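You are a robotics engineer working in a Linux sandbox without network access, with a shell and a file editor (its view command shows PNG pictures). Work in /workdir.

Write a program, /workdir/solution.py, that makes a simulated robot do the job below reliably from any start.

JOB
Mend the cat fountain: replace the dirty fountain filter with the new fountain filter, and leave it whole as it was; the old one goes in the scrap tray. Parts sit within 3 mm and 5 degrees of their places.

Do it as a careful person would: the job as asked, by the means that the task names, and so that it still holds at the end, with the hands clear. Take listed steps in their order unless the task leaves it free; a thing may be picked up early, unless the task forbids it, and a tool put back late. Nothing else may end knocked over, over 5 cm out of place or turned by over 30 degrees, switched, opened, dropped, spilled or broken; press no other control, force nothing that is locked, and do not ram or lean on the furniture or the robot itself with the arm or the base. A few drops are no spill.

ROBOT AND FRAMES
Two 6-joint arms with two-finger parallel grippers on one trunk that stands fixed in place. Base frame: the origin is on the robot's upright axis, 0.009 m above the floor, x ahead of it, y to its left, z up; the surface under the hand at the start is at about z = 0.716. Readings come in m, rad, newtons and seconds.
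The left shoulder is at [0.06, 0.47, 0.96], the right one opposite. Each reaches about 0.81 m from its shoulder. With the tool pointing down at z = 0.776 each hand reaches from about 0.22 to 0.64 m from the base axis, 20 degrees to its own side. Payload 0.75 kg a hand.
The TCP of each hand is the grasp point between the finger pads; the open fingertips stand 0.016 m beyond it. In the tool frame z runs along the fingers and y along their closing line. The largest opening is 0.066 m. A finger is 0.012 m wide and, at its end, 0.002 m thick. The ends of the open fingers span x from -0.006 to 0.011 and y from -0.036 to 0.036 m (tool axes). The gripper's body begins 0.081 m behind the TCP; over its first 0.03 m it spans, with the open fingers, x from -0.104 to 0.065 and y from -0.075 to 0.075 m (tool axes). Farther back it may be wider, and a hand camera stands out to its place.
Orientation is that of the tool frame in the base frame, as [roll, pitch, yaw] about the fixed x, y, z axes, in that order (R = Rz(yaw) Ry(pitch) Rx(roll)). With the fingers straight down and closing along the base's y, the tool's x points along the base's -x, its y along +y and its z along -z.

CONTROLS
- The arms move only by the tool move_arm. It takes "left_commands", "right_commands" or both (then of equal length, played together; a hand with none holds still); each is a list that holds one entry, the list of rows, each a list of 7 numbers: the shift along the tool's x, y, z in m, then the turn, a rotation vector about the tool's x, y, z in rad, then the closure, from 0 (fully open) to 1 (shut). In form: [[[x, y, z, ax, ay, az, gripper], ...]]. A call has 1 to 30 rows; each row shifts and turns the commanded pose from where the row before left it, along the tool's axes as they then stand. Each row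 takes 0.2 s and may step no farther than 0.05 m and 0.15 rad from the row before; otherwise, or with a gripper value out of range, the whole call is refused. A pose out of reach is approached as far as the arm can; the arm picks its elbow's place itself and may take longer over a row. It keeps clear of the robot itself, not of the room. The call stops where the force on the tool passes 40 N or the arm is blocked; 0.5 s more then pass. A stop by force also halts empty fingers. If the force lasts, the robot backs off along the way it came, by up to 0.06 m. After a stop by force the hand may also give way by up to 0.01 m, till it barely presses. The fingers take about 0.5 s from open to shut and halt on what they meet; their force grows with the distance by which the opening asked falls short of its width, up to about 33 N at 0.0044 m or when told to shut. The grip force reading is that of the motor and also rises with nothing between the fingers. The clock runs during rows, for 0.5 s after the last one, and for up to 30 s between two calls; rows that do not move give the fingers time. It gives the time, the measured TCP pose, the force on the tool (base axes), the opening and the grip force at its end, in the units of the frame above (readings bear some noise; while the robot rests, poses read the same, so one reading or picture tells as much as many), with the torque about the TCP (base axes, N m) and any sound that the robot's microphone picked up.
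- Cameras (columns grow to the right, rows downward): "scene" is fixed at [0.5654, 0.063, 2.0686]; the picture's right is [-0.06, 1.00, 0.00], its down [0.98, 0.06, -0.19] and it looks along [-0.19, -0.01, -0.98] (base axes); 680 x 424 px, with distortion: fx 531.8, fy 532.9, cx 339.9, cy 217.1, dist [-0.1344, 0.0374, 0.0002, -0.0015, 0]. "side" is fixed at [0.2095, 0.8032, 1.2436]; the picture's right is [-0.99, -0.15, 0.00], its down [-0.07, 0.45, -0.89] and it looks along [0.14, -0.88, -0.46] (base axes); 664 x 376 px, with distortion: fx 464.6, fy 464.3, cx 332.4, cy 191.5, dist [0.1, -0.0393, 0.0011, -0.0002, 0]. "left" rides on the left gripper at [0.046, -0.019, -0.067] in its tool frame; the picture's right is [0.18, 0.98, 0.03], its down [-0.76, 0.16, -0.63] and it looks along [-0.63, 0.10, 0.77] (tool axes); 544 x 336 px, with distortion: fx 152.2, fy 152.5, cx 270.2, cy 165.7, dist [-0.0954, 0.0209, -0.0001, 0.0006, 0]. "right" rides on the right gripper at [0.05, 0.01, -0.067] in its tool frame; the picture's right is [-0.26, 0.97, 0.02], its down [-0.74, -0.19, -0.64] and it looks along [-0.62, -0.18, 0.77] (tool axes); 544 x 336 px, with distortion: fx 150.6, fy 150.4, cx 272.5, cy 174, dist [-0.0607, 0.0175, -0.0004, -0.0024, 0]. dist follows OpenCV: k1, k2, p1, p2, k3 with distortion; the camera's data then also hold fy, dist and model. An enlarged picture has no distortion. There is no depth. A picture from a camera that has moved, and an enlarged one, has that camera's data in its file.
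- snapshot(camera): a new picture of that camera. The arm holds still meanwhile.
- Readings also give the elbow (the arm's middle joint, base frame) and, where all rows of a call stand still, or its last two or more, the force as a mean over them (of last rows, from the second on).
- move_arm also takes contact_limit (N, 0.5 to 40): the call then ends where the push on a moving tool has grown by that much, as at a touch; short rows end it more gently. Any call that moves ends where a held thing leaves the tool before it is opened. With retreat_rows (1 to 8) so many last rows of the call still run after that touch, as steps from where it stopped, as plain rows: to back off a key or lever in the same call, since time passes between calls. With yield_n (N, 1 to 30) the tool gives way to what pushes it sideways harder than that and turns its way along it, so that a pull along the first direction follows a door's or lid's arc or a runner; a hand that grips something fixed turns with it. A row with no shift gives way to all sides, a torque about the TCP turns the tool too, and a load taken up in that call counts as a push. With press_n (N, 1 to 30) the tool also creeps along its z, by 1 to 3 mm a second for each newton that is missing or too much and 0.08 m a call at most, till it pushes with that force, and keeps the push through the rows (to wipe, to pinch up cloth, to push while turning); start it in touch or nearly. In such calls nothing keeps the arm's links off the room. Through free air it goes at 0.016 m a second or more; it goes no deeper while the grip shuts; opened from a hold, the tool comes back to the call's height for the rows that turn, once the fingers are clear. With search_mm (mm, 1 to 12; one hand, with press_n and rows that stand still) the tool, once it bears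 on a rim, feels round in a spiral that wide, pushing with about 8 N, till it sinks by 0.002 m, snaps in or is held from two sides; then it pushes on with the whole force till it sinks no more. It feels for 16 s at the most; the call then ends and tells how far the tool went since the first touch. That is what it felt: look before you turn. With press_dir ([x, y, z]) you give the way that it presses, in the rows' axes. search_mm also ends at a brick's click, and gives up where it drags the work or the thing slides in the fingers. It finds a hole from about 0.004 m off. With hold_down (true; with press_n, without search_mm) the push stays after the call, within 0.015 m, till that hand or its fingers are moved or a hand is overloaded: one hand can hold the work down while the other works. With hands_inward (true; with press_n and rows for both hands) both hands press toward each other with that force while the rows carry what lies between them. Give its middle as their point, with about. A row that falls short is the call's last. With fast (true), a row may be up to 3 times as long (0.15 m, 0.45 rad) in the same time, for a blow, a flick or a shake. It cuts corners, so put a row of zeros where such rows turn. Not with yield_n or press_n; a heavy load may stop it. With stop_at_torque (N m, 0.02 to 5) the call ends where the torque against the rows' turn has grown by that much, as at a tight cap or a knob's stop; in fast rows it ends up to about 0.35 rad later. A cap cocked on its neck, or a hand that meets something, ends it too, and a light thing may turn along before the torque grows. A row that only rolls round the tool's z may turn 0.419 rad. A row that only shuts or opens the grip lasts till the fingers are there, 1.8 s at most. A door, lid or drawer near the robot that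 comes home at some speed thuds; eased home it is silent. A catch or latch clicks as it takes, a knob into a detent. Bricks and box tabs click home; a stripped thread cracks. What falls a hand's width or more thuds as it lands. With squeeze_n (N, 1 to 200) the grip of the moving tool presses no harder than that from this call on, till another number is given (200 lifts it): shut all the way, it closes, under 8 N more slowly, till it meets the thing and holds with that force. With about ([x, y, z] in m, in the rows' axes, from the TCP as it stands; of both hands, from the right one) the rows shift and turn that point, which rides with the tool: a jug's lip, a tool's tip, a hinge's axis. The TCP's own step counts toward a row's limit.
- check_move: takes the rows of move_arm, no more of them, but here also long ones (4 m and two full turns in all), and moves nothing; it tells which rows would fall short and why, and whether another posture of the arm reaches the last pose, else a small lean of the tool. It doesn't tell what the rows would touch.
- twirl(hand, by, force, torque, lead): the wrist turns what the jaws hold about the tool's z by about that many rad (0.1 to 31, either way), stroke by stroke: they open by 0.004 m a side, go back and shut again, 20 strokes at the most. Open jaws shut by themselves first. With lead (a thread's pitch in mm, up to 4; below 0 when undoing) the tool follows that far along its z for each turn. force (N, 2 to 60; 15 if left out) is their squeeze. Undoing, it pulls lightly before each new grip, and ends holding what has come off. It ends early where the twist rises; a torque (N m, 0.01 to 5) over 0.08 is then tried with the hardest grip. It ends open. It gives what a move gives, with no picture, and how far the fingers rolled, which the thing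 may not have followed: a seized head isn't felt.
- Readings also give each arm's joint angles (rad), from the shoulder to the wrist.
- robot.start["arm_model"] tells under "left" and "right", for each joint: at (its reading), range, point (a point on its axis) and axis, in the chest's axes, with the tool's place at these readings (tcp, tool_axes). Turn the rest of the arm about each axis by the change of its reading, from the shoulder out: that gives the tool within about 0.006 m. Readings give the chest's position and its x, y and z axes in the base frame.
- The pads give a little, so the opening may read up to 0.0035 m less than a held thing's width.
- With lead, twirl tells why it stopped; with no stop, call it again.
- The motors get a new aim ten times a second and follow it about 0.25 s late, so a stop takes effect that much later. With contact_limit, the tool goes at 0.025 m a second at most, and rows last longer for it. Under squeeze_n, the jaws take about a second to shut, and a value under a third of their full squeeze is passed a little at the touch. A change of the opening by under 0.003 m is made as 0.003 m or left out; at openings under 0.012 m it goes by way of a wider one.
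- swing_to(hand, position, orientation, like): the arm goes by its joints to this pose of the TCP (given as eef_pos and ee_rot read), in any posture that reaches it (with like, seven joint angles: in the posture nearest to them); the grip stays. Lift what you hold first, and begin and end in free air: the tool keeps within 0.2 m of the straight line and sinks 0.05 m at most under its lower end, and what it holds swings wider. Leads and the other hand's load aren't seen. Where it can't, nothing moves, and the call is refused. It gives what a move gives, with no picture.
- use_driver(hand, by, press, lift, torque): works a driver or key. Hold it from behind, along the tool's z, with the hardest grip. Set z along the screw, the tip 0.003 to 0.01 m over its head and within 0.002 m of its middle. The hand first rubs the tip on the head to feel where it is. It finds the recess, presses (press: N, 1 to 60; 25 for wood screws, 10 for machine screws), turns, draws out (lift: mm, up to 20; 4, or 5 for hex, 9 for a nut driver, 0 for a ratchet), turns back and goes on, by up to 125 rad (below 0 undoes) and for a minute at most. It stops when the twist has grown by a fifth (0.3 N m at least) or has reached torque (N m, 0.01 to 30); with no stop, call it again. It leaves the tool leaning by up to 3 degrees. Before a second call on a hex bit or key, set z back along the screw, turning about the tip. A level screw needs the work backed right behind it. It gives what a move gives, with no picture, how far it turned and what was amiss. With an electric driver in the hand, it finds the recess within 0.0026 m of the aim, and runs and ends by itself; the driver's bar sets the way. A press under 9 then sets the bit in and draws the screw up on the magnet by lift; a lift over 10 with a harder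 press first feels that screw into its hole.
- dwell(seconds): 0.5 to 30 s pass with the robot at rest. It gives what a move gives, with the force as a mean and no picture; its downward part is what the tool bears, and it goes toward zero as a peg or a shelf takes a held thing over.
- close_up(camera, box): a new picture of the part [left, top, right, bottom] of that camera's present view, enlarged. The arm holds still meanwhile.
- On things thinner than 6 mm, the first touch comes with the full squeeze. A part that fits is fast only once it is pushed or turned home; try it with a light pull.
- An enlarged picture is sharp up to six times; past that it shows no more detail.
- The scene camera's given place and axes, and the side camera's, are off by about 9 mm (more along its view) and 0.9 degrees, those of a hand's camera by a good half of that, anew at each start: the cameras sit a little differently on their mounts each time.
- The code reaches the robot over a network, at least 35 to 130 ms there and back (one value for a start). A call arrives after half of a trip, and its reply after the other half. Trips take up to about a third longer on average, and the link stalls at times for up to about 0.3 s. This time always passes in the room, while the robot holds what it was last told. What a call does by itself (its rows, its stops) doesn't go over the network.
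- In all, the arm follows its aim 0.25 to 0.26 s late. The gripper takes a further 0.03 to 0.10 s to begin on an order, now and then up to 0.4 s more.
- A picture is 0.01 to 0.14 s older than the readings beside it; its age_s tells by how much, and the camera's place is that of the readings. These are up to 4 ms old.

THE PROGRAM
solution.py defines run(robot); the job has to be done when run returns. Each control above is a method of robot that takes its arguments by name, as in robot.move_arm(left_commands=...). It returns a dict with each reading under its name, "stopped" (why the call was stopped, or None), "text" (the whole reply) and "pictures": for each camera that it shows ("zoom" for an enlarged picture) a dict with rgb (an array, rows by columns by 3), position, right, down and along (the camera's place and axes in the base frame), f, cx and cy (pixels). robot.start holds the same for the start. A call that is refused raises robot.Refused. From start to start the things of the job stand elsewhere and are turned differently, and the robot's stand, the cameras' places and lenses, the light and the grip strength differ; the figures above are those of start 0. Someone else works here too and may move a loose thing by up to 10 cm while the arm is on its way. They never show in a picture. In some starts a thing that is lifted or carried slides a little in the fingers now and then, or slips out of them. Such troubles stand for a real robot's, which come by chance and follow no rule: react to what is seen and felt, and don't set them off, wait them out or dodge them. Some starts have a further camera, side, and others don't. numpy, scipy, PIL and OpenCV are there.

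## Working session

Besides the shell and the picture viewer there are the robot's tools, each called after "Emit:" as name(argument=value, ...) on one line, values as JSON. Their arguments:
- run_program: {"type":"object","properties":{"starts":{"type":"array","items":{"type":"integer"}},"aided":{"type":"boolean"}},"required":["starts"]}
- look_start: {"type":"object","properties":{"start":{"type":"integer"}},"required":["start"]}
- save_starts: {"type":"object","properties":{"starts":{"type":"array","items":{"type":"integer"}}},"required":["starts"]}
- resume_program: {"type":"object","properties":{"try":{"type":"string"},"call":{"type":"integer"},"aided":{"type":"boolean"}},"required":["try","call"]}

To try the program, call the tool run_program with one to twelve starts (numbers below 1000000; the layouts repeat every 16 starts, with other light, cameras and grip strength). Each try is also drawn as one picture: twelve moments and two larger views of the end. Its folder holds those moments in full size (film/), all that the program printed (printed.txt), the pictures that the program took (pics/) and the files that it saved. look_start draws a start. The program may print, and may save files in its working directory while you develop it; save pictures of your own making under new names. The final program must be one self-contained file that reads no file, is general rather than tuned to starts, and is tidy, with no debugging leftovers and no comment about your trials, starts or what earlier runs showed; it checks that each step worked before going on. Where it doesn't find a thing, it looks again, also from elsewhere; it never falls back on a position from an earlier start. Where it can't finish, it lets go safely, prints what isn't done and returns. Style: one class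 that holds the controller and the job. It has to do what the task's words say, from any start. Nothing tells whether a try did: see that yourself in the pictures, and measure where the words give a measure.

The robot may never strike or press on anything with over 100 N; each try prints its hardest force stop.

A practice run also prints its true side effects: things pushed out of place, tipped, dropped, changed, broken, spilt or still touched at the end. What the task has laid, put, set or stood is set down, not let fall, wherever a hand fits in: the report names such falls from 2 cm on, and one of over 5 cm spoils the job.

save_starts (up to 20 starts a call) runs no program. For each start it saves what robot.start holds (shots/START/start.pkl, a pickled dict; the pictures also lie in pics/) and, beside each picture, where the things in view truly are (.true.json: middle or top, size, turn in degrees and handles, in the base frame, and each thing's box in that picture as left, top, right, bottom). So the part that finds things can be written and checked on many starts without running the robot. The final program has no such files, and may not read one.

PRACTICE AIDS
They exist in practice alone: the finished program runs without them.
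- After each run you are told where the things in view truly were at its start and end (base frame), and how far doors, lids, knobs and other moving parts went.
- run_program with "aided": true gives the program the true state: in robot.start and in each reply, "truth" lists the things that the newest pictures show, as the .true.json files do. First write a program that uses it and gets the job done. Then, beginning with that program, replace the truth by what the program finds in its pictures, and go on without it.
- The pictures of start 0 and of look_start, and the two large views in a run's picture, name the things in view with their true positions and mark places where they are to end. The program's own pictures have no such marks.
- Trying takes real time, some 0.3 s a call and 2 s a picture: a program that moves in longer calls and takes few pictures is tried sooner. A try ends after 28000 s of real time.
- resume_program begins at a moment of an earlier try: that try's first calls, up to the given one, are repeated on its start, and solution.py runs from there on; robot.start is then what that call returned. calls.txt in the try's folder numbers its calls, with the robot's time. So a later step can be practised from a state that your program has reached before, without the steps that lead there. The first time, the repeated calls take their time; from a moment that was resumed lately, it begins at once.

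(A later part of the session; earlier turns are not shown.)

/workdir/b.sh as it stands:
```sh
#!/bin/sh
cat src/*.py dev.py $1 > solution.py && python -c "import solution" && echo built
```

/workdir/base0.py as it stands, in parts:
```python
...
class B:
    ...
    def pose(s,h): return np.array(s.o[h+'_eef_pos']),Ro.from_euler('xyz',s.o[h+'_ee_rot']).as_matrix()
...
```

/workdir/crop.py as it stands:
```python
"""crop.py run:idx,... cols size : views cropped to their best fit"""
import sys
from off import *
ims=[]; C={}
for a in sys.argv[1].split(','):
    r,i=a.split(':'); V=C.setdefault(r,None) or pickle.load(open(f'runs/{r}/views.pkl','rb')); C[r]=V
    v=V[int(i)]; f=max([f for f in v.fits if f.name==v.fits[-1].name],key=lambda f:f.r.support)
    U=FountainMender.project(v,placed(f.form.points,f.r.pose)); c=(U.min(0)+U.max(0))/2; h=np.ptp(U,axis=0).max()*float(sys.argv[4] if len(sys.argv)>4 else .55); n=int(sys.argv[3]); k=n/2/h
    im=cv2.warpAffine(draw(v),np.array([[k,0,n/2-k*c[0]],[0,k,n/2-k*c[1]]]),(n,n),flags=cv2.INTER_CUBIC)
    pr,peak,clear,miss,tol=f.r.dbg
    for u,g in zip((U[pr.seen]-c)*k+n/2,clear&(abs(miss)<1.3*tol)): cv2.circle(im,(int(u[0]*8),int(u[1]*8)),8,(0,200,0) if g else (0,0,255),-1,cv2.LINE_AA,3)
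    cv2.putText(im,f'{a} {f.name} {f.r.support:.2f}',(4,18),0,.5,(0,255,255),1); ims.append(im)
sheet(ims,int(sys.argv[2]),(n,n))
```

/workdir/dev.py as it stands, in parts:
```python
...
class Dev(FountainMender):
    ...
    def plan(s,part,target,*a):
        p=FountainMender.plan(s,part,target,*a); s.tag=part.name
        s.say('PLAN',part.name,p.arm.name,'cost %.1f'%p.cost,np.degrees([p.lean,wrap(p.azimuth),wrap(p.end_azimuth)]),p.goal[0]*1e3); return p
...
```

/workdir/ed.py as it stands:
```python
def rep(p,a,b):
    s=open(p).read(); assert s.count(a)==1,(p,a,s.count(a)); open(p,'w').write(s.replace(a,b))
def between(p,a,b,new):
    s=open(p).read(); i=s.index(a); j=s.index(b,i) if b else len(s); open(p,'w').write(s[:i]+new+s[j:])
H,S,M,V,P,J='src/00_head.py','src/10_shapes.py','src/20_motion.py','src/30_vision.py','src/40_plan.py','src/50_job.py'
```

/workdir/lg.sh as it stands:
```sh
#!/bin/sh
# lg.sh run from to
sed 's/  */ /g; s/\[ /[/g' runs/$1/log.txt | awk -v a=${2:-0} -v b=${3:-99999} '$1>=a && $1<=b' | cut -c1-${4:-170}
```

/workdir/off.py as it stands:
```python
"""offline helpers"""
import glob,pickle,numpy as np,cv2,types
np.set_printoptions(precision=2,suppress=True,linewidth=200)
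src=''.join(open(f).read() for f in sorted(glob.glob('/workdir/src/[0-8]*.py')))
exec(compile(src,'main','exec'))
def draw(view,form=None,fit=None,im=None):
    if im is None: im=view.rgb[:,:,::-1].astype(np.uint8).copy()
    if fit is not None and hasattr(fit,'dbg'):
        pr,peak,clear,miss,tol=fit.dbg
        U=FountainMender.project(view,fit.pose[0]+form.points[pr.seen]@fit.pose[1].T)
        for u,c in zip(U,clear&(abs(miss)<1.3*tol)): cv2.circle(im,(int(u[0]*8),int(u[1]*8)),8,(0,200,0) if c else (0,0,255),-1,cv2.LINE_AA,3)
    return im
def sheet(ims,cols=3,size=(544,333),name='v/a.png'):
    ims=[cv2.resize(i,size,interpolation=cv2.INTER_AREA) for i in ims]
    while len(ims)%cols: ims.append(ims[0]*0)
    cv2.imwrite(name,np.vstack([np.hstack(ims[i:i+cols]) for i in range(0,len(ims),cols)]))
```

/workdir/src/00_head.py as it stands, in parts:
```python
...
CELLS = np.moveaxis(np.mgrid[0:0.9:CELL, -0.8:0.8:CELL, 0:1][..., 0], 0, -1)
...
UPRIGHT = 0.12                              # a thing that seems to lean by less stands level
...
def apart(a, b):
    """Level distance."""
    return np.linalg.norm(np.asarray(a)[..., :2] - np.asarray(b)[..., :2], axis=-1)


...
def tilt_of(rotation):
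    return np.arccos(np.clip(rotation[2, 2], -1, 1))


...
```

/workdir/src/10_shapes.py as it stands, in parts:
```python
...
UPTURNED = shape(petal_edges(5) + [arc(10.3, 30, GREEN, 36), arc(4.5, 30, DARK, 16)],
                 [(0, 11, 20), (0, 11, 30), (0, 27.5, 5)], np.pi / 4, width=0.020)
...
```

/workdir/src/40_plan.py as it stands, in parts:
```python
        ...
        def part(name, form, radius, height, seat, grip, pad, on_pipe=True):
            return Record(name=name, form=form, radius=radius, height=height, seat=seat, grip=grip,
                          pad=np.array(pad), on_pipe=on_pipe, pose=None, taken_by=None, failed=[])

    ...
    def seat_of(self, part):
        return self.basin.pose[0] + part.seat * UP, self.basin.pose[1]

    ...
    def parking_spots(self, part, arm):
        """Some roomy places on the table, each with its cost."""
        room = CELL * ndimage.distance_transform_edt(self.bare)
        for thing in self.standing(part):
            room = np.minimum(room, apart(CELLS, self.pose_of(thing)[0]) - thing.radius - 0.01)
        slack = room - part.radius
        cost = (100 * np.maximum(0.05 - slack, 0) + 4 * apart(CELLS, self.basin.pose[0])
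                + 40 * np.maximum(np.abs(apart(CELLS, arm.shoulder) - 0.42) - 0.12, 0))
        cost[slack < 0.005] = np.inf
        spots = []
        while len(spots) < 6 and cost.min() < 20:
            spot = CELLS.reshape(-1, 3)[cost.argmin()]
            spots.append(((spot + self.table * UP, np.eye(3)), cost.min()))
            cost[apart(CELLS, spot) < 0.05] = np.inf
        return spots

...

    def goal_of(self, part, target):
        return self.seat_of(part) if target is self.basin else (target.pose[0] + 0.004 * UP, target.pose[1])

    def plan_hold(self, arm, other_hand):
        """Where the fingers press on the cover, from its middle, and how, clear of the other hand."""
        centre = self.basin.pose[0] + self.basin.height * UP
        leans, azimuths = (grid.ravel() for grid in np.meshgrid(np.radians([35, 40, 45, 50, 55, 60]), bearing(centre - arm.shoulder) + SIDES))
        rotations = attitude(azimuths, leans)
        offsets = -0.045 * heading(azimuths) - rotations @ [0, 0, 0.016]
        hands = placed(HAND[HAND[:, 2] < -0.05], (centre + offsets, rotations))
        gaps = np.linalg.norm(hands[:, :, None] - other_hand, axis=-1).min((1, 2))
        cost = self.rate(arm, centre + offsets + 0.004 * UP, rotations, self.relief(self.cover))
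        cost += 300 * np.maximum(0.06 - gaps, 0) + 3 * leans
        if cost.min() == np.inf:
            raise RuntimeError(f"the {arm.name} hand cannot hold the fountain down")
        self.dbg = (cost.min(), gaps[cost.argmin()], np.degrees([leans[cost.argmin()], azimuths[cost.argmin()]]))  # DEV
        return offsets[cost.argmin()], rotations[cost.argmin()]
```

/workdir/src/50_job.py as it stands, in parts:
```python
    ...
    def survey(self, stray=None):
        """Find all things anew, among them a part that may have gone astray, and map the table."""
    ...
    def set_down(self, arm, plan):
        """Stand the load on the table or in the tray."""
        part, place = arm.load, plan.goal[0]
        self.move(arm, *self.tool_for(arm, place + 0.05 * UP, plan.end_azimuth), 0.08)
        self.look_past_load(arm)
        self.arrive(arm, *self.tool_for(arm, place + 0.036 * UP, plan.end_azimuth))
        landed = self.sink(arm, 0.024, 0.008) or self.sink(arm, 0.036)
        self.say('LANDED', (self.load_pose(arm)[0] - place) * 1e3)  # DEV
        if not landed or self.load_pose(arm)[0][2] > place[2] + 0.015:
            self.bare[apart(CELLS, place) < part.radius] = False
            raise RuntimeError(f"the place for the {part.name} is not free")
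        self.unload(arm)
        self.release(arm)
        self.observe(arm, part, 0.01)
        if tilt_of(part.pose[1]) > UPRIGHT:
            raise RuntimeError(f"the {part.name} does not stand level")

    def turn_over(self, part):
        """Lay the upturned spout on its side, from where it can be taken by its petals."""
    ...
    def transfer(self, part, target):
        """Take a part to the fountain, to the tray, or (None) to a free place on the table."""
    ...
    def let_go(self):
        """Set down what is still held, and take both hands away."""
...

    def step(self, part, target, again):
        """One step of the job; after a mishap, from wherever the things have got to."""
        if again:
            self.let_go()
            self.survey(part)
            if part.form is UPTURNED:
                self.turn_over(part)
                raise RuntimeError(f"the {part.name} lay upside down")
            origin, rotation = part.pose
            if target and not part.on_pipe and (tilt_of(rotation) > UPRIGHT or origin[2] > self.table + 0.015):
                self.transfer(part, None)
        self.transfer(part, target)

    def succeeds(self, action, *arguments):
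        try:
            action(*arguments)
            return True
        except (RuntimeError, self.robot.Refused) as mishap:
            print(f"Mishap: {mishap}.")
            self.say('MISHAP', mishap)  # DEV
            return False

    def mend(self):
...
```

Emit:
run_program(starts=[108,109,110,111,112,113,114,115], aided=true)

```text
start 108: the program ran to its end; ended at 497 s after 429 calls; force stops 0; side effects: none; picture: runs/030_start108/film.png
truly, at the start (base frame, m): cat fountain basin middle [0.304, -0.063, 0.77], turned -77.0 degrees; new fountain filter middle [0.507, -0.065, 0.73], turned -120.0 degrees; fountain cover middle [0.304, -0.063, 0.799], turned -77.0 degrees; flower spout middle [0.304, -0.063, 0.828], turned -77.0 degrees; scrap top [0.459, -0.257, 0.721], turned -82.0 degrees; scrap tray middle [0.459, -0.257, 0.732], turned -82.0 degrees; leaflet middle [0.692, -0.138, 0.813], turned -80.0 degrees; nose cone middle [0.51, 0.407, 0.726], turned -71.0 degrees
truly, at the end (base frame, m): cat fountain basin middle [0.305, -0.063, 0.77], turned -77.0 degrees; new fountain filter middle [0.304, -0.062, 0.77], turned -84.0 degrees; fountain cover middle [0.304, -0.063, 0.799], turned -78.0 degrees; flower spout middle [0.305, -0.063, 0.828], turned -79.0 degrees; dirty fountain filter middle [0.456, -0.254, 0.734], turned -112.0 degrees; scrap top [0.459, -0.257, 0.721], turned -82.0 degrees; nose cone middle [0.51, 0.407, 0.726], turned -71.0 degrees
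Mishap: the cover slipped out of the fingers.
The fountain is mended.

start 109: the program ran to its end; ended at 567 s after 459 calls; force stops 0; side effects: none; picture: runs/030_start109/film.png
truly, at the start (base frame, m): cat fountain basin middle [0.359, -0.004, 0.781], turned -86.0 degrees; new fountain filter middle [0.522, 0.189, 0.741], turned 91.0 degrees; fountain cover middle [0.359, -0.004, 0.81], turned -86.0 degrees; flower spout middle [0.359, -0.004, 0.839], turned -86.0 degrees; scrap top [0.424, -0.228, 0.732], turned -112.0 degrees; scrap tray middle [0.424, -0.228, 0.743], turned -112.0 degrees; leaflet middle [0.624, -0.154, 0.824], turned -108.0 degrees
truly, at the end (base frame, m): cat fountain basin middle [0.357, -0.002, 0.781], turned -87.0 degrees; new fountain filter middle [0.358, -0.002, 0.781], turned 61.0 degrees; fountain cover middle [0.356, -0.001, 0.81], turned -63.0 degrees; flower spout middle [0.357, -0.002, 0.839], turned -85.0 degrees; dirty fountain filter middle [0.419, -0.226, 0.745], turned -94.0 degrees; scrap top [0.421, -0.229, 0.732], turned -112.0 degrees
Mishap: the place for the dirty filter is not free.
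Mishap: the cover is not seen as it should be.
The fountain is mended.

start 110: the program ran to its end; ended at 357 s after 336 calls; force stops 0; side effects: none; picture: runs/030_start110/film.png
truly, at the start (base frame, m): cat fountain basin middle [0.468, -0.108, 0.775], turned -78.0 degrees; new fountain filter middle [0.364, 0.129, 0.735], turned 24.0 degrees; fountain cover middle [0.468, -0.108, 0.804], turned -78.0 degrees; flower spout middle [0.468, -0.108, 0.834], turned -78.0 degrees; scrap top [0.387, -0.267, 0.726], turned -95.0 degrees; scrap tray middle [0.387, -0.267, 0.737], turned -95.0 degrees; leaflet middle [0.709, -0.115, 0.818], turned -110.0 degrees
truly, at the end (base frame, m): cat fountain basin middle [0.469, -0.107, 0.775], turned -77.0 degrees; new fountain filter middle [0.47, -0.107, 0.775], turned 37.0 degrees; fountain cover middle [0.469, -0.107, 0.804], turned -72.0 degrees; flower spout middle [0.469, -0.107, 0.834], turned -77.0 degrees; dirty fountain filter middle [0.39, -0.266, 0.739], turned -66.0 degrees; scrap top [0.387, -0.267, 0.726], turned -95.0 degrees; scrap tray middle [0.387, -0.267, 0.737], turned -95.0 degrees
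The fountain is mended.

start 111: the program ran to its end; ended at 449 s after 381 calls; force stops 0; side effects: none; picture: runs/030_start111/film.png
truly, at the start (base frame, m): cat fountain basin middle [0.404, 0.126, 0.771], turned -91.0 degrees; new fountain filter middle [0.389, 0.338, 0.731], turned 47.0 degrees; fountain cover middle [0.404, 0.126, 0.799], turned -91.0 degrees; flower spout middle [0.404, 0.126, 0.829], turned -91.0 degrees; scrap top [0.504, -0.116, 0.721], turned -64.0 degrees; scrap tray middle [0.504, -0.116, 0.732], turned -64.0 degrees; nose cone middle [0.537, 0.556, 0.727], turned -74.0 degrees
truly, at the end (base frame, m): cat fountain basin middle [0.403, 0.128, 0.771], turned -91.0 degrees; new fountain filter middle [0.402, 0.127, 0.771], turned 25.0 degrees; fountain cover middle [0.403, 0.127, 0.799], turned -110.0 degrees; flower spout middle [0.403, 0.128, 0.829], turned -92.0 degrees; dirty fountain filter middle [0.502, -0.112, 0.735], turned -139.0 degrees; scrap top [0.504, -0.116, 0.721], turned -64.0 degrees; nose cone middle [0.537, 0.556, 0.727], turned -74.0 degrees
The fountain is mended.

start 112: the program ran to its end; ended at 481 s after 438 calls; force stops 0; side effects: none; picture: runs/030_start112/film.png
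truly, at the start (base frame, m): cat fountain basin middle [0.408, 0.036, 0.774], turned -103.0 degrees; new fountain filter middle [0.35, 0.242, 0.734], turned 140.0 degrees; fountain cover middle [0.408, 0.036, 0.803], turned -103.0 degrees; flower spout middle [0.408, 0.036, 0.832], turned -103.0 degrees; scrap top [0.475, -0.134, 0.725], turned -85.0 degrees; scrap tray middle [0.475, -0.134, 0.736], turned -85.0 degrees; leaflet middle [0.645, 0.035, 0.817], turned -95.0 degrees
truly, at the end (base frame, m): cat fountain basin middle [0.41, 0.034, 0.774], turned -103.0 degrees; new fountain filter middle [0.41, 0.035, 0.774], turned 130.0 degrees; fountain cover middle [0.41, 0.035, 0.803], turned -103.0 degrees; flower spout middle [0.41, 0.034, 0.832], turned -103.0 degrees; dirty fountain filter middle [0.475, -0.135, 0.738], turned -108.0 degrees; scrap top [0.475, -0.134, 0.725], turned -85.0 degrees
The fountain is mended.

start 113: the program ran to its end; ended at 614 s after 500 calls; force stops 0; side effects: none; picture: runs/030_start113/film.png
truly, at the start (base frame, m): cat fountain basin middle [0.435, -0.15, 0.78], turned -90.0 degrees; new fountain filter middle [0.464, 0.003, 0.74], turned 97.0 degrees; fountain cover middle [0.435, -0.15, 0.808], turned -90.0 degrees; flower spout middle [0.435, -0.15, 0.838], turned -90.0 degrees; scrap top [0.356, -0.328, 0.73], turned -95.0 degrees; scrap tray middle [0.356, -0.328, 0.741], turned -95.0 degrees; leaflet middle [0.646, -0.291, 0.822], turned -87.0 degrees
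truly, at the end (base frame, m): cat fountain basin middle [0.437, -0.151, 0.78], turned -88.0 degrees; new fountain filter middle [0.438, -0.151, 0.78], turned 77.0 degrees; fountain cover middle [0.437, -0.151, 0.808], turned -113.0 degrees; flower spout middle [0.437, -0.151, 0.838], turned -90.0 degrees; dirty fountain filter middle [0.348, -0.329, 0.744], turned -91.0 degrees; scrap top [0.356, -0.328, 0.73], turned -95.0 degrees; scrap tray middle [0.356, -0.328, 0.741], turned -95.0 degrees
Mishap: the cover slipped out of the fingers.
Mishap: the left hand does not get to its place.
The fountain is mended.

start 114: the program ran to its end; ended at 439 s after 372 calls; force stops 0; side effects: none; picture: runs/030_start114/film.png
truly, at the start (base frame, m): cat fountain basin middle [0.389, 0.027, 0.776], turned -72.0 degrees; new fountain filter middle [0.312, 0.219, 0.736], turned 85.0 degrees; fountain cover middle [0.389, 0.027, 0.805], turned -72.0 degrees; flower spout middle [0.389, 0.027, 0.834], turned -72.0 degrees; scrap top [0.465, -0.217, 0.727], turned -102.0 degrees; leaflet middle [0.599, 0.042, 0.819], turned -77.0 degrees; scrap tray middle [0.465, -0.217, 0.738], turned -102.0 degrees
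truly, at the end (base frame, m): cat fountain basin middle [0.389, 0.027, 0.776], turned -73.0 degrees; new fountain filter middle [0.389, 0.026, 0.776], turned 76.0 degrees; fountain cover middle [0.389, 0.026, 0.805], turned -71.0 degrees; flower spout middle [0.389, 0.027, 0.834], turned -72.0 degrees; dirty fountain filter middle [0.465, -0.214, 0.74], turned -117.0 degrees; scrap top [0.466, -0.216, 0.727], turned -102.0 degrees; nose cone middle [0.542, 0.526, 0.732], turned -85.0 degrees
The fountain is mended.

start 115: the program ran to its end; ended at 446 s after 351 calls; force stops 0; side effects: none; picture: runs/030_start115/film.png
truly, at the start (base frame, m): cat fountain basin middle [0.467, -0.057, 0.787], turned -115.0 degrees; new fountain filter middle [0.383, 0.134, 0.747], turned 67.0 degrees; fountain cover middle [0.467, -0.057, 0.815], turned -115.0 degrees; flower spout middle [0.467, -0.057, 0.845], turned -115.0 degrees; scrap top [0.431, -0.239, 0.737], turned -107.0 degrees; scrap tray middle [0.431, -0.239, 0.748], turned -107.0 degrees; leaflet middle [0.678, -0.084, 0.829], turned -103.0 degrees
truly, at the end (base frame, m): cat fountain basin middle [0.467, -0.056, 0.787], turned -115.0 degrees; new fountain filter middle [0.468, -0.056, 0.787], turned 87.0 degrees; fountain cover middle [0.467, -0.056, 0.815], turned -116.0 degrees; flower spout middle [0.467, -0.056, 0.845], turned -114.0 degrees; dirty fountain filter middle [0.433, -0.239, 0.751], turned -122.0 degrees; scrap top [0.431, -0.239, 0.737], turned -107.0 degrees
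The fountain is mended.
```

```bash
cd /workdir && python st.py 030; t=$(grep "not free" runs/030_start109/log.txt | cut -d' ' -f1); ./lg.sh 030_start109 $(python -c "print($t-45)") $t 130 | grep -E "PLAN|TRAY|load|LANDED|mv" | tail -12;  t=$(grep "not get" runs/030_start113/log.txt | cut -d' ' -f1); ./lg.sh 030_start113 $(python -c "print($t-40)") $t 130 | grep -v fix
```

```text
030_start108 WHe66 ld79 find74 eye 0.81 cost 5.9 taps [1, 1, 3] proud 3.5 tips 2/18 land [2, 1, 2]
030_start109 WHe67 COr16 ld73 find75 eye 0.82 cost 5.5 taps [1, 1, 3] proud 11.3 8.5 2.7 tips 0/9 land [4, 8, 23, 6, 1]
030_start110 WHe72 EMy72 ld81 find67 eye 0.8 cost 10.1 taps [1, 1, 2] proud 3.1 tips 0/14 land [0, 0, 1]
030_start111  ld56 find76 eye 0.79 cost 9.0 taps [1, 1, 1] proud 11.4 7.5 9.3 2.8 tips 0/13 land [0, 4, 4]
030_start112 WHe69 EMy72 ld68 find78 eye 0.79 cost 5.8 taps [1, 2, 2] proud 8.9 10.4 2.8 tips 0/20 land [3, 5, 1]
030_start113 WHe71 ld74 find66 eye 0.83 cost 24.6 taps [1, 1, 1] proud 4.0 tips 2/18 land [0, 0, 1, 0]
030_start114 WHe65 ld70 find80 eye 0.72 cost 5.9 taps [2, 1, 1] proud 2.1 tips 1/19 land [-2, -3, 2]
030_start115 WHe69 ld81 find77 eye 0.78 cost 7.7 taps [1, 1, 1] proud 3.9 tips 0/14 land [2, 0, 2]
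152.9 mv l by [0. 0. 99.8] err [0.1 -0.2 1.2] 0.2 F [0.4 0.8 -9.5] w 66.1 
168.4 see 36 TRAY 0.95/1.00 TRAY 0.73/1.00 TRAY 0.96/1.00 d [-2.3 -4.3 -17.5] skew [-1.7 -1.7]
174.4 mv r by [-0.9 9.3 -67.4] err [4.1 -2. -0.2] 0.6 F [2.1 3.5 4.9] w 66.1 
176.1 mv r by [-3.5 2.2 -29.7] err [-1.8 -0.4 -1.9] 0.5 F [0.3 -0.6 4.6] w 66.1 
180.6 mv r by [0. 0. 84.7] err [0.9 -1.2 -4.2] 0.5 F [-0.3 -1.1 -8.2] w 28.7 
180.6 load 40 0.84/0.70 grip-pad [0.3 0.1 -1.5] turn [0.4 0. 0.2]
183.6 mv r by [54.6 -230.5 3.7] err [2.2 -0.7 -0.4] 0.2 F [14.2 6.1 -3.7] w 28.7 
183.6 load 41 0.83/0.70 grip-pad [0.3 0.1 -1.5] turn [0.1 0. 0. ]
185.9 mv r by [-2.3 0.7 -96.2] err [-0.1 0.7 -0.9] 0.2 F [3.7 0. 5.1] w 28.7 
185.9 load 42 1.00/0.70 grip-pad [0.3 0.1 -1.5] turn [-0. -0. -0.]
187.2 mv r by [5.1 -2.2 -3.2] err [1. 1.6 0.7] 0.4 F [-11.6 -4.2 4.3] w 28.7 
191.8 LANDED [2.1 2. 22.9]
363.3 travel l err [0.9 -0.2 2. ] q [0.3 -0. 2.4 -1.2 0.7 -1.2] 
363.3 see 97 COVER 0.94/0.88 COVER 0.96/0.88 COVER 0.96/0.88 d [0.8 -0.5 3.2] skew [0.4 2.4]
366.4 mv l by [-0.1 -0.3 -119.3] err [5. -3.3 0.1] 0.5 F [-6.5 2.8 7.4] w 66.0 
366.4 see 98 COVER 0.86/0.79 COVER 0.85/0.79 COVER 0.85/0.79 d [-1.5 -3. -4. ] skew [1.3 2. ]
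368.1 mv l by [-6.5 0.3 -34.1] err [5.9 -0.1 1.4] 0.7 F [-6.9 0.3 8. ] w 66.0 
368.1 see 99 COVER 0.90/0.78 COVER 0.90/0.78 d [-0.4 -0.3 -0.8] skew [1.5 1.9]
369.3 mv l by [-6.4 -0.3 -2.2] err [3.5 0.4 1.1] 0.9 F [7.6 -1.9 -14. ] w 66.0 
369.3 see 100 COVER 0.91/0.79 COVER 0.91/0.79 d [0.1 0.1 0.1] skew [1.6 1.9]
370.5 mv l by [-3.4 -0.2 -1. ] err [1.1 -1. 0.5] 0.5 F [4.8 0.7 5.5] w 66.0 
370.5 see 101 COVER 0.93/0.79 COVER 0.92/0.79 d [-0. -0.2 -0.4] skew [1.5 2. ]
371.9 jaws l w 40.3 32.9 moved [-0.8 -0.2 0.2] F [0.1 0.4 2.8] 
375.2 mv l by [0. 0. 137.1] err [-0.2 1. -2.8] 0.3 F [2.1 1.5 -11.8] w 40.3 
375.2 load 102 0.94/0.72 grip-pad [-0.6 -0.5 0.6] turn [-0.3 0.1 -0.3]
381.6 mv l by [16.2 -629.5 -1.1] err [-1.8 3.2 -4.9] 0.8 F [-13.2 27.6 -0.3] w 40.3 
381.6 load 103 0.91/0.72 grip-pad [-0.7 -0.5 0.8] turn [-0. -0.1 -0. ]
382.8 mv l by [6.7 -0.2 -8.5] err [-1.5 1.1 -2. ] 0.5 F [-0.9 1.8 4.3] w 40.3 
384.2 load 104 0.94/0.72 grip-pad [-0.6 -0.5 0.7] turn [-0.1 -0. -0. ]
384.2 tip 105 0.33 d [0. 0.] off [2.2 5.1 33.8]
385.9 mv l by [-0.1 0.9 13.4] err [-1.1 -0.1 -6.7] 0.4 F [14.4 -29.7 -9. ] w 40.3 
387.3 load 106 0.94/0.72 grip-pad [-0.3 -0.5 0.6] turn [-0.4 0.2 -0.3]
387.3 tip 107 0.32 d [0. 0.] off [-1.3 7.2 33.9]
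388.9 mv l by [6.8 -9.7 13.1] err [-2.1 0.8 -9.8] 1.1 F [-13.9 27.6 -0.9] w 40.3 
390.3 load 108 0.94/0.72 grip-pad [-0.2 -0.4 0.6] turn [-0.1 -0.2 -0.1]
390.3 tip 109 0.76 d [-4.1 -2.9] off [0.1 -2.4 29.1]
391.9 mv l by [4.6 5.7 14.8] err [1. 1.5 -1.8] 0.7 F [15.3 -33. -6.7] w 40.3 
393.3 load 110 0.94/0.72 grip-pad [-0.2 -0.4 0.6] turn [-0. -0. -0.]
393.3 tip 111 1.19 d [-0.3 -0. ] off [-1. 3.6 28.1]
395.0 mv l by [5.8 -0.3 16. ] err [-1.1 0. 3.3] 0.3 F [2.7 -5.1 -9.7] w 40.3 
396.6 load 112 0.94/0.72 grip-pad [-0.2 -0.4 0.6] turn [0. 0. 0.]
396.6 tip 113 1.30 d [0. 0.1] off [-0.4 1. 32.3]
398.4 mv l by [5.4 1.9 11.9] err [-0.2 1.3 1.7] 0.7 F [0.7 -1.4 -10.8] w 40.3 
399.8 load 114 0.93/0.72 grip-pad [-0.2 -0.4 0.6] turn [-0. 0. -0.]
399.8 tip 115 1.18 d [-0.1 0.1] off [-1.9 2.4 29.6]
401.4 mv l by [6.8 0.6 14.6] err [-1.9 0.7 -2.5] 0.2 F [0.6 -1.9 -9.5] w 40.3 
402.9 load 116 0.94/0.72 grip-pad [-0.2 -0.4 0.7] turn [-0. -0. -0.]
402.9 tip 117 1.37 d [0.2 -0.1] off [0.1 2.9 31.3]
402.9 MISHAP the left hand does not get to its place
```

```bash
cd /workdir && for r in runs/029_* runs/030_*; do echo "$(grep ' see ' $r/log.txt | tail -1 | grep -oE '0\.[0-9]+/' | sort | tail -1)$(grep FIND $r/log.txt | head -3 | grep -oE 'views [0-9]+ [0-9]+ [0-9.]+' | awk '{printf " %s(%d)",$4,$3-$2}')"; done | tr '\n' ';'; python crop.py 030_start110:9,030_start113:9,030_start108:9 3 520
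```

```text
0.88/ 0.76(1) 1.00(1) 0.78(1);0.97/ 0.80(1) 0.97(1) 0.98(1);0.96/ 0.78(1) 1.00(1) 0.97(1);0.96/ 0.85(1) 1.00(1) 0.99(1);0.93/ 0.80(1) 0.98(1) 0.83(1);0.88/ 0.80(1) 0.98(1) 0.94(1);0.96/ 0.75(1) 0.97(1) 0.94(1);0.90/ 0.82(1) 1.00(1) 0.94(1);0.96/ 0.74(1) 0.74(1) 0.94(1);0.93/ 0.82(1) 0.96(1) 0.88(1);0.94/ 0.67(1) 0.67(1) 0.98(1);0.95/ 0.76(1) 0.98(1) 0.95(1);0.91/ 0.78(1) 1.00(1) 0.92(1);0.92/ 0.82(1) 0.93(1) 0.95(1);0.94/ 0.80(1) 0.97(1) 0.90(1);0.95/ 0.77(1) 1.00(1) 0.85(1);
```

View /workdir/v/a.png

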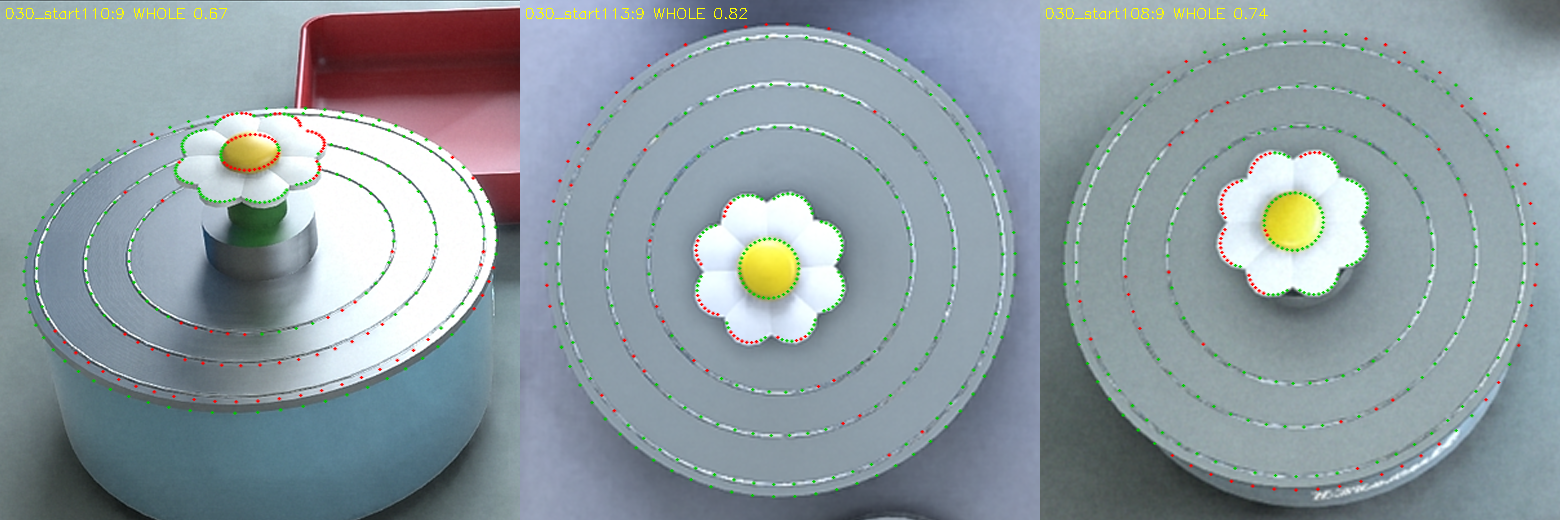

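```bash
cd /workdir && python - <<'E'
from ed import *
between(P,"    def goal_of(","    def plan_hold",'''    def goal_of(self, part, target):
        if target is self.basin:
            return self.seat_of(part)
        return np.r_[target.pose[0][:2], self.table + 0.004], target.pose[1]

''')
rep(P,'''        cost = (100 * np.maximum(0.05 - slack, 0) + 4 * apart(CELLS, self.basin.pose[0])
                + 40 * np.maximum(np.abs(apart(CELLS, arm.shoulder) - 0.42) - 0.12, 0))
''','''        cost = 100 * np.maximum(0.05 - slack, 0) + 4 * apart(CELLS, self.basin.pose[0])
        nearest = min(self.arms.values(), key=lambda either: apart(either.shoulder, self.basin.pose[0]))
        for user in [arm] if part.on_pipe else [arm, nearest]:
            cost += 40 * np.maximum(np.abs(apart(CELLS, user.shoulder) - 0.42) - 0.12, 0)
''')
rep(J,"place[2] + 0.015:","place[2] + 0.018:")
between(J,"    def step(","    def succeeds",'''    def lies_handy(self, part, target):
        """Whether a part stands on the table, and one hand easily takes it from there to its target."""
        origin, rotation = part.pose
        with suppress(RuntimeError):
            return tilt_of(rotation) < UPRIGHT and origin[2] < self.table + 0.015 and self.plan(part, target).cost < 15
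        return False

    def step(self, part, target, again):
        """One step of the job; after a mishap, from wherever the things have got to."""
        if again:
            self.let_go()
            self.survey(part)
            if part.form is UPTURNED:
                self.turn_over(part)
                raise RuntimeError(f"the {part.name} lay upside down")
            if target and not part.on_pipe and not self.lies_handy(part, target):
                self.transfer(part, None)
        self.transfer(part, target)

''')
E
cat > e17.py <<'E'
def main(s):
    """scene camera finds nothing"""
    lo=s.lookouts; which=[s.basin,s.tray,s.fresh]; k=int(s.robot.start['left_eef_pos'][0]*1e4)%2
    if k: which=which[1:]
    print('blind for',[t.name for t in which])
    def l(thing):
        for o in lo(thing):
            if o[0].camera!='scene' or not any(thing is t for t in which): yield o
    s.lookouts=l
    s.mend()
E
./b.sh e17.py; rm -f runs/02[89]_*/views.pkl
```

```text
built
```

Emit:
run_program(starts=[116,121,126,129], aided=true)

```text
start 116: the program ran to its end; ended at 662 s after 611 calls; force stops 12, the hardest at 63 N; side effects: cf top is still touched; cf spout is still touched; picture: runs/031_start116/film.png
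truly, at the start (base frame, m): cat fountain basin middle [0.424, -0.008, 0.788], turned -78.0 degrees; new fountain filter middle [0.289, 0.197, 0.748], turned 36.0 degrees; fountain cover middle [0.424, -0.008, 0.817], turned -78.0 degrees; flower spout middle [0.424, -0.008, 0.846], turned -78.0 degrees; scrap top [0.508, -0.181, 0.738], turned -87.0 degrees; scrap tray middle [0.508, -0.181, 0.749], turned -87.0 degrees
truly, at the end (base frame, m): cat fountain basin middle [0.324, -0.158, 0.788], turned -42.0 degrees; new fountain filter middle [0.324, -0.158, 0.788], turned 77.0 degrees; fountain cover middle [0.324, -0.157, 0.817], turned -42.0 degrees; flower spout middle [0.324, -0.158, 0.846], turned -40.0 degrees; dirty fountain filter middle [0.51, -0.19, 0.752], turned -90.0 degrees; scrap top [0.517, -0.195, 0.738], turned -82.0 degrees; scrap tray middle [0.517, -0.195, 0.749], turned -82.0 degrees; nose cone middle [0.425, 0.52, 0.744], turned -106.0 degrees; three-vaned rotor middle [0.45, 0.655, 0.75], turned -64.0 degrees
blind for ['fountain', 'scrap tray', 'new filter']
Mishap: stopped in row 4 (right hand): the force on the tool passed its limit at 40 N (the readings are from after the stop); the commanded pose is now the measured one.
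Mishap: the right hand does not get to its place.
Mishap: the right hand does not get to its place.
Mishap: the right hand does not get to its place.
Mishap: the right hand does not get to its place.
Mishap: stopped in row 5 (right hand): the force on the tool passed its limit at 40 N (the readings are from after the stop); the commanded pose is now the measured one.
Mishap: stopped in row 3 (right hand): the force on the tool passed its limit at 40 N (the readings are from after the stop); the commanded pose is now the measured one.
Mishap: stopped in row 3 (right hand): the force on the tool passed its limit at 40 N (the readings are from after the stop); the commanded pose is now the measured one.
Mishap: stopped in row 2 (right hand): the force on the tool passed its limit at 40 N (the readings are from after the stop); the commanded pose is now the measured one.
Mishap: stopped in row 2 (right hand): the force on the tool passed its limit at 40 N (the readings are from after the stop); the commanded pose is now the measured one.
Mishap: stopped in row 2 (right hand): the force on the tool passed its limit at 40 N (the readings are from after the stop); the commanded pose is now the measured one.
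Mishap: stopped in row 2 (right hand): the force on the tool passed its limit at 40 N (the readings are from after the stop); the commanded pose is now the measured one.
Mishap: stopped in row 2 (right hand): the force on the tool passed its limit at 40 N (the readings are from after the stop); the commanded pose is now the measured one.
Mishap: stopped in row 3 (right hand): the force on the tool passed its limit at 40 N (the readings are from after the stop); the commanded pose is now the measured one.
Mishap: stopped in row 9 (right hand): the force on the tool passed its limit at 40 N (the readings are from after the stop); the commanded pose is now the measured one.
Mishap: stopped in row 6 (right hand): the force on the tool passed its limit at 63 N (the readings are from after the stop); the commanded pose is now the measured one.
Not done: put the spout back, take the hands away.

start 121: the program ran to its end; ended at 482 s after 368 calls; force stops 0; side effects: none; picture: runs/031_start121/film.png
truly, at the start (base frame, m): cat fountain basin middle [0.453, -0.004, 0.787], turned -104.0 degrees; new fountain filter middle [0.497, 0.264, 0.747], turned 140.0 degrees; fountain cover middle [0.453, -0.004, 0.816], turned -104.0 degrees; flower spout middle [0.453, -0.004, 0.845], turned -104.0 degrees; scrap top [0.555, -0.221, 0.738], turned -110.0 degrees
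truly, at the end (base frame, m): cat fountain basin middle [0.455, -0.005, 0.787], turned -104.0 degrees; new fountain filter middle [0.456, -0.006, 0.787], turned 141.0 degrees; fountain cover middle [0.455, -0.005, 0.816], turned -86.0 degrees; flower spout middle [0.455, -0.005, 0.845], turned -104.0 degrees; dirty fountain filter middle [0.557, -0.218, 0.751], turned -136.0 degrees; scrap top [0.555, -0.221, 0.738], turned -110.0 degrees
blind for ['fountain', 'scrap tray', 'new filter']
The fountain is mended.

start 126: the program ran to its end; ended at 363 s after 330 calls; force stops 0; side effects: none; picture: runs/031_start126/film.png
truly, at the start (base frame, m): cat fountain basin middle [0.468, -0.108, 0.776], turned -78.0 degrees; new fountain filter middle [0.364, 0.129, 0.736], turned 24.0 degrees; fountain cover middle [0.468, -0.108, 0.804], turned -78.0 degrees; flower spout middle [0.468, -0.108, 0.834], turned -78.0 degrees; scrap top [0.387, -0.267, 0.726], turned -95.0 degrees; scrap tray middle [0.387, -0.267, 0.737], turned -95.0 degrees; truck cab middle [0.59, -0.679, 0.747], turned -105.0 degrees
truly, at the end (base frame, m): cat fountain basin middle [0.469, -0.107, 0.776], turned -78.0 degrees; new fountain filter middle [0.47, -0.106, 0.776], turned 34.0 degrees; fountain cover middle [0.47, -0.106, 0.804], turned -79.0 degrees; flower spout middle [0.469, -0.107, 0.834], turned -78.0 degrees; dirty fountain filter middle [0.381, -0.269, 0.74], turned -93.0 degrees; scrap top [0.387, -0.267, 0.726], turned -95.0 degrees; scrap tray middle [0.387, -0.267, 0.737], turned -95.0 degrees
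blind for ['scrap tray', 'new filter']
The fountain is mended.

start 129: the program ran to its end; ended at 498 s after 434 calls; force stops 0; side effects: none; picture: runs/031_start129/film.png
truly, at the start (base frame, m): cat fountain basin middle [0.435, -0.15, 0.787], turned -90.0 degrees; new fountain filter middle [0.464, 0.003, 0.747], turned 97.0 degrees; fountain cover middle [0.435, -0.15, 0.815], turned -90.0 degrees; flower spout middle [0.435, -0.15, 0.845], turned -90.0 degrees; scrap top [0.356, -0.328, 0.737], turned -95.0 degrees; scrap tray middle [0.356, -0.328, 0.748], turned -95.0 degrees; leaflet middle [0.646, -0.291, 0.829], turned -87.0 degrees
truly, at the end (base frame, m): cat fountain basin middle [0.436, -0.153, 0.787], turned -89.0 degrees; new fountain filter middle [0.435, -0.154, 0.787], turned 64.0 degrees; fountain cover middle [0.436, -0.152, 0.815], turned -90.0 degrees; flower spout middle [0.436, -0.153, 0.845], turned -90.0 degrees; dirty fountain filter middle [0.355, -0.327, 0.751], turned -83.0 degrees; scrap top [0.356, -0.328, 0.737], turned -95.0 degrees; scrap tray middle [0.356, -0.328, 0.748], turned -95.0 degrees
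blind for ['scrap tray', 'new filter']
Mishap: the right hand does not get to its place.
The fountain is mended.
```

```bash
cd /workdir && t=$(grep "MISHAP" runs/031_start116/log.txt | head -1| cut -d' ' -f1); ./lg.sh 031_start116 $(python -c "print($t-42)") $(python -c "print($t+22)") 150 | grep -v fix | cut -c1-140
```

```text
449.6 travel r err [1.5 -1.6 -2.8] q [0.7 0.2 2. 0.5 0.9 1.6] 
449.6 see 123 SPOUT 0.98/1.00 SPOUT 0.98/1.00 SPOUT 0.98/1.00 d [-3.7 0.8 2.1] skew [-2.8 -2. ]
452.5 mv r by [-5.2 2.4 -97.8] err [0.5 -1.9 -0.7] 0.3 F [2.3 1.5 5.8] w 65.8 
452.5 see 124 SPOUT 0.98/1.00 SPOUT 0.97/1.00 SPOUT 0.98/1.00 d [2.4 -0.9 -2.6] skew [-2.2 -1.1]
454.2 mv r by [1.9 1.1 -31.9] err [3.6 2.9 0.8] 0.8 F [-7.4 -7.8 6.7] w 65.8 
454.2 see 125 SPOUT 0.96/0.91 SPOUT 0.96/0.91 d [0.6 -1. -1.3] skew [-2.2 -0.8]
455.3 mv r by [-2.9 -3.9 -2. ] err [-1. -0.3 -1.2] 0.1 F [10.8 7.1 -9.2] w 65.8 
455.3 see 126 SPOUT 1.00/1.00 SPOUT 1.00/1.00 d [-0. 0.2 -0.1] skew [-2.2 -0.6]
457.1 jaws r w 52.6 32.7 moved [-0.5 -0.2 0.1] F [10.4 7.7 -1.7] 
459.9 mv r by [0. 0. 119.6] err [0.7 -0.4 0.6] 0.4 F [0.7 0. -9.4] w 52.6 
459.9 load 127 0.51/0.83 WIDE grip-pad [0.6 0.5 -0.8] turn [0.3 -0.4 0.1]
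462.9 mv r by [121.1 147.5 -1.2] err [-0.5 -2. 1.8] 0.2 F [-14.4 -14.5 -0.2] w 52.6 
462.9 load 128 0.96/0.83 grip-pad [0.5 0.4 -0.9] turn [-0.2 0.4 -0.1]
462.9 load 129 0.99/0.83 grip-pad [0.5 0.3 -0.9] turn [-0.1 0.2 -0. ]
462.9 see 129 SPOUT 0.99/0.83 COVERED 0.89/0.55 COVERED 0.90/0.54 COVERED 0.89/0.54 d [0.6 -0.4 0.8] skew [-2.8 -1.9]
464.4 mv r by [5.2 -1.6 2.1] err [2.1 -1.7 0.6] 0.2 F [-14.9 -14.1 -1.7] w 52.6 
465.7 load 130 0.99/0.83 grip-pad [0.5 0.3 -0.9] turn [0.1 -0. 0. ]
465.7 see 130 SPOUT 0.99/0.83 COVERED 0.90/0.55 COVERED 0.89/0.55 d [1. 0.5 -0. ] skew [-2.7 -2. ]
466.9 mv r by [6. -1.9 5.1] err [0.4 0.7 2. ] 0.3 F [-1.1 -0.8 -8. ] w 52.6 
468.3 load 131 1.00/0.83 grip-pad [0.5 0.3 -0.9] turn [-0.1 0.1 -0.1]
468.3 see 131 SPOUT 1.00/0.83 COVERED 0.86/0.58 COVERED 0.85/0.58 d [-0.2 -0.3 -0.1] skew [-2.8 -1.9]
469.4 mv r by [3.4 -5. 8.2] err [-2.4 2. -2.4] 0.2 F [16.2 15.2 -4.4] w 52.6 
470.8 load 132 0.98/0.83 grip-pad [0.5 0.3 -0.8] turn [0.2 -0.1 0.1]
470.8 see 132 SPOUT 0.98/0.83 COVERED 0.89/0.58 COVERED 0.89/0.58 d [0.6 -0. -0. ] skew [-2.6 -2.1]
475.1 IN [-0.6 0.5 7. ] [0. 0. 0.]
475.1 HEIGHT [-0.6 0.5 7. ]
476.3 mv r by [0. 0. 10.] err [-1. -0.6 -1.3] 0.5 F [0.3 0.2 -8.9] w 52.6 [0. 0. 0.] 
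477.3 mv r by [5.6 -3.1 7.2] err [0.6 -2. -1.2] 0.4 F [-0.1 1. -8.9] w 52.6 
478.7 load 133 0.98/0.83 grip-pad [0.5 0.3 -0.8] turn [-0.2 0.1 -0.1]
478.7 see 133 SPOUT 0.98/0.83 COVERED 0.87/0.58 COVERED 0.87/0.58 d [-0.2 0.1 0.1] skew [-2.6 -2.1]
482.8 IN [-0.2 0.4 5.6] [-0.4 0.3 0. ]
485.7 HEIGHT [0. 1.2 0.4]
487.1 mv r by [0. 0. 0.] err [-0.7 -0.8 -0.1] 0.2 F [11.2 13.6 9.2] w 52.6 [-0. -0. -4.] 
488.5 mv r by [0.7 0.8 0.1] err [-1.2 -1.7 -0.2] 0.4 F [1.8 3.8 11.1] w 52.6 [-0. -0. -8.] 
489.8 mv r by [1.2 1.7 0.2] err [-1.4 -2. -0.3] 0.7 F [0.1 2.8 18.1] w 52.6 [-0. -0. -12.] 
491.6 MISHAP stopped in row 4 (right hand): the force on the tool passed its limit at 40 N (the readings are from after the stop); the comma
492.6 jaws l w 66.1 0.1 moved [0. 0. 0.] F [0. -0.2 1.7] stops so far: 1, the hardest at 40 N
494.4 travel l err [-0.6 1.6 -1.4] q [-0.2 -0.5 2. -0. 1.7 -1.4] stops so far: 1, the hardest at 40 N
495.8 jaws r w 65.5 0.1 moved [0. -0.5 -0.3] F [-8.5 -7.9 -1.5] stops so far: 1, the hardest at 40 N
496.9 mv r by [0. 0. 39.3] err [1.4 0.9 -4.5] 0.4 F [0.7 0. -8.5] w 65.5 stops so far: 1, the hardest at 40 N
506.1 travel r err [-4.1 -1.3 1.9] q [-0.2 -0.5 2. 0. 1.7 -1.4] stops so far: 1, the hardest at 40 N
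510.1 travel l err [1.9 -3. 1. ] q [0.6 -0.1 1.9 -0. 1.3 0. ] stops so far: 1, the hardest at 40 N
```

```bash
cd /workdir && t=$(grep "MISHAP" runs/031_start129/log.txt | head -1| cut -d' ' -f1); ./lg.sh 031_start129 $(python -c "print($t-22)") $t 150 | grep -v fix | cut -c1-130; grep PLAN runs/031_start129/log.txt | cut -c1-80
```

```text
233.3 travel r err [0.4 -0.8 -0.8] q [0.9 0.3 1.8 -0.6 0.8 -1.9] 
233.3 see 59 EMPTY 0.80/0.82 EMPTY 0.80/0.83 EMPTY 0.80/0.83 d [0.5 1.4 2.7] skew [0. 1.1]
236.9 travel r err [-1.7 -0.3 -5.3] q [0.9 0.8 1. -0.3 0.9 -2.6] 
236.9 see 60 FILTER 0.99/0.94 FILTER 0.99/0.94 FILTER 0.99/0.94 d [-11.8 -22.7 0.4] skew [0.5 1.5]
240.0 mv r by [-10.1 -22.3 -112.3] err [1. 2.1 2.5] 0.2 F [2. 5.6 4.8] w 65.9 
240.0 see 61 FILTER 0.99/0.94 FILTER 0.99/0.94 FILTER 0.99/0.94 d [-2.6 1.1 -0.1] skew [0.4 1.3]
241.6 mv r by [-3.6 -1.1 -32.5] err [3.3 9.7 23.2] 3.4 F [-1.1 4. 16.9] w 65.5 
241.6 see 62 FILTER 0.99/0.90 FILTER 0.99/0.90 d [0.3 -0.2 -0.2] skew [0.6 1.3]
243.2 mv r by [-3. -9.9 -23.5] err [2.1 9.7 22.7] 3.9 F [1.1 5.3 15.5] w 65.1 
243.2 see 63 FILTER 0.99/0.90 FILTER 0.99/0.90 d [-0. 0.2 -0.1] skew [0.6 1.3]
244.8 mv r by [-2.1 -9.5 -22.7] err [3.2 9.4 22.9] 2.7 F [-8.9 -7.2 18.3] w 65.5 
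244.8 see 64 FILTER 1.00/0.90 FILTER 1.00/0.90 d [-0.1 0.1 -0.1] skew [0.6 1.4]
246.4 mv r by [-3.2 -9.3 -23. ] err [3.5 9.5 23. ] 2.6 F [-0.6 7.2 20.5] w 65.1 
246.4 see 65 FILTER 0.99/0.90 FILTER 0.99/0.90 d [0.1 -0.1 0. ] skew [0.6 1.3]
246.4 MISHAP the right hand does not get to its place
66.9 PLAN flower spout right cost 5.7 [ 24.   89.9 111.3] [ 260.  -105.   750.3]
76.7 PLAN flower spout right cost 5.8 [ 24.   90.7 111.3] [265. -95. 734.]
145.1 PLAN cover right cost 9.6 [24.  70.7 85. ] [305.  55. 734.]
177.9 PLAN dirty filter right cost 3.7 [ 24.  120.7 126.6] [ 366.4 -316.5  738. 
220.0 PLAN new filter right cost 6.8 [32.  30.2  0.7] [ 434.4 -148.5  771.4]
302.1 PLAN new filter right cost 9.7 [ 24.   19.1 -19.4] [ 432.9 -149.9  774. ]
302.1 PLAN new filter right cost 9.7 [ 24.   19.1 -19.4] [ 432.9 -149.9  774. ]
377.8 PLAN cover right cost 4.9 [24.  85.1 70.9] [ 435.6 -151.6  802.8]
433.6 PLAN flower spout right cost 5.2 [ 24.  111.5  89.3] [ 435.6 -150.3  830.4
```

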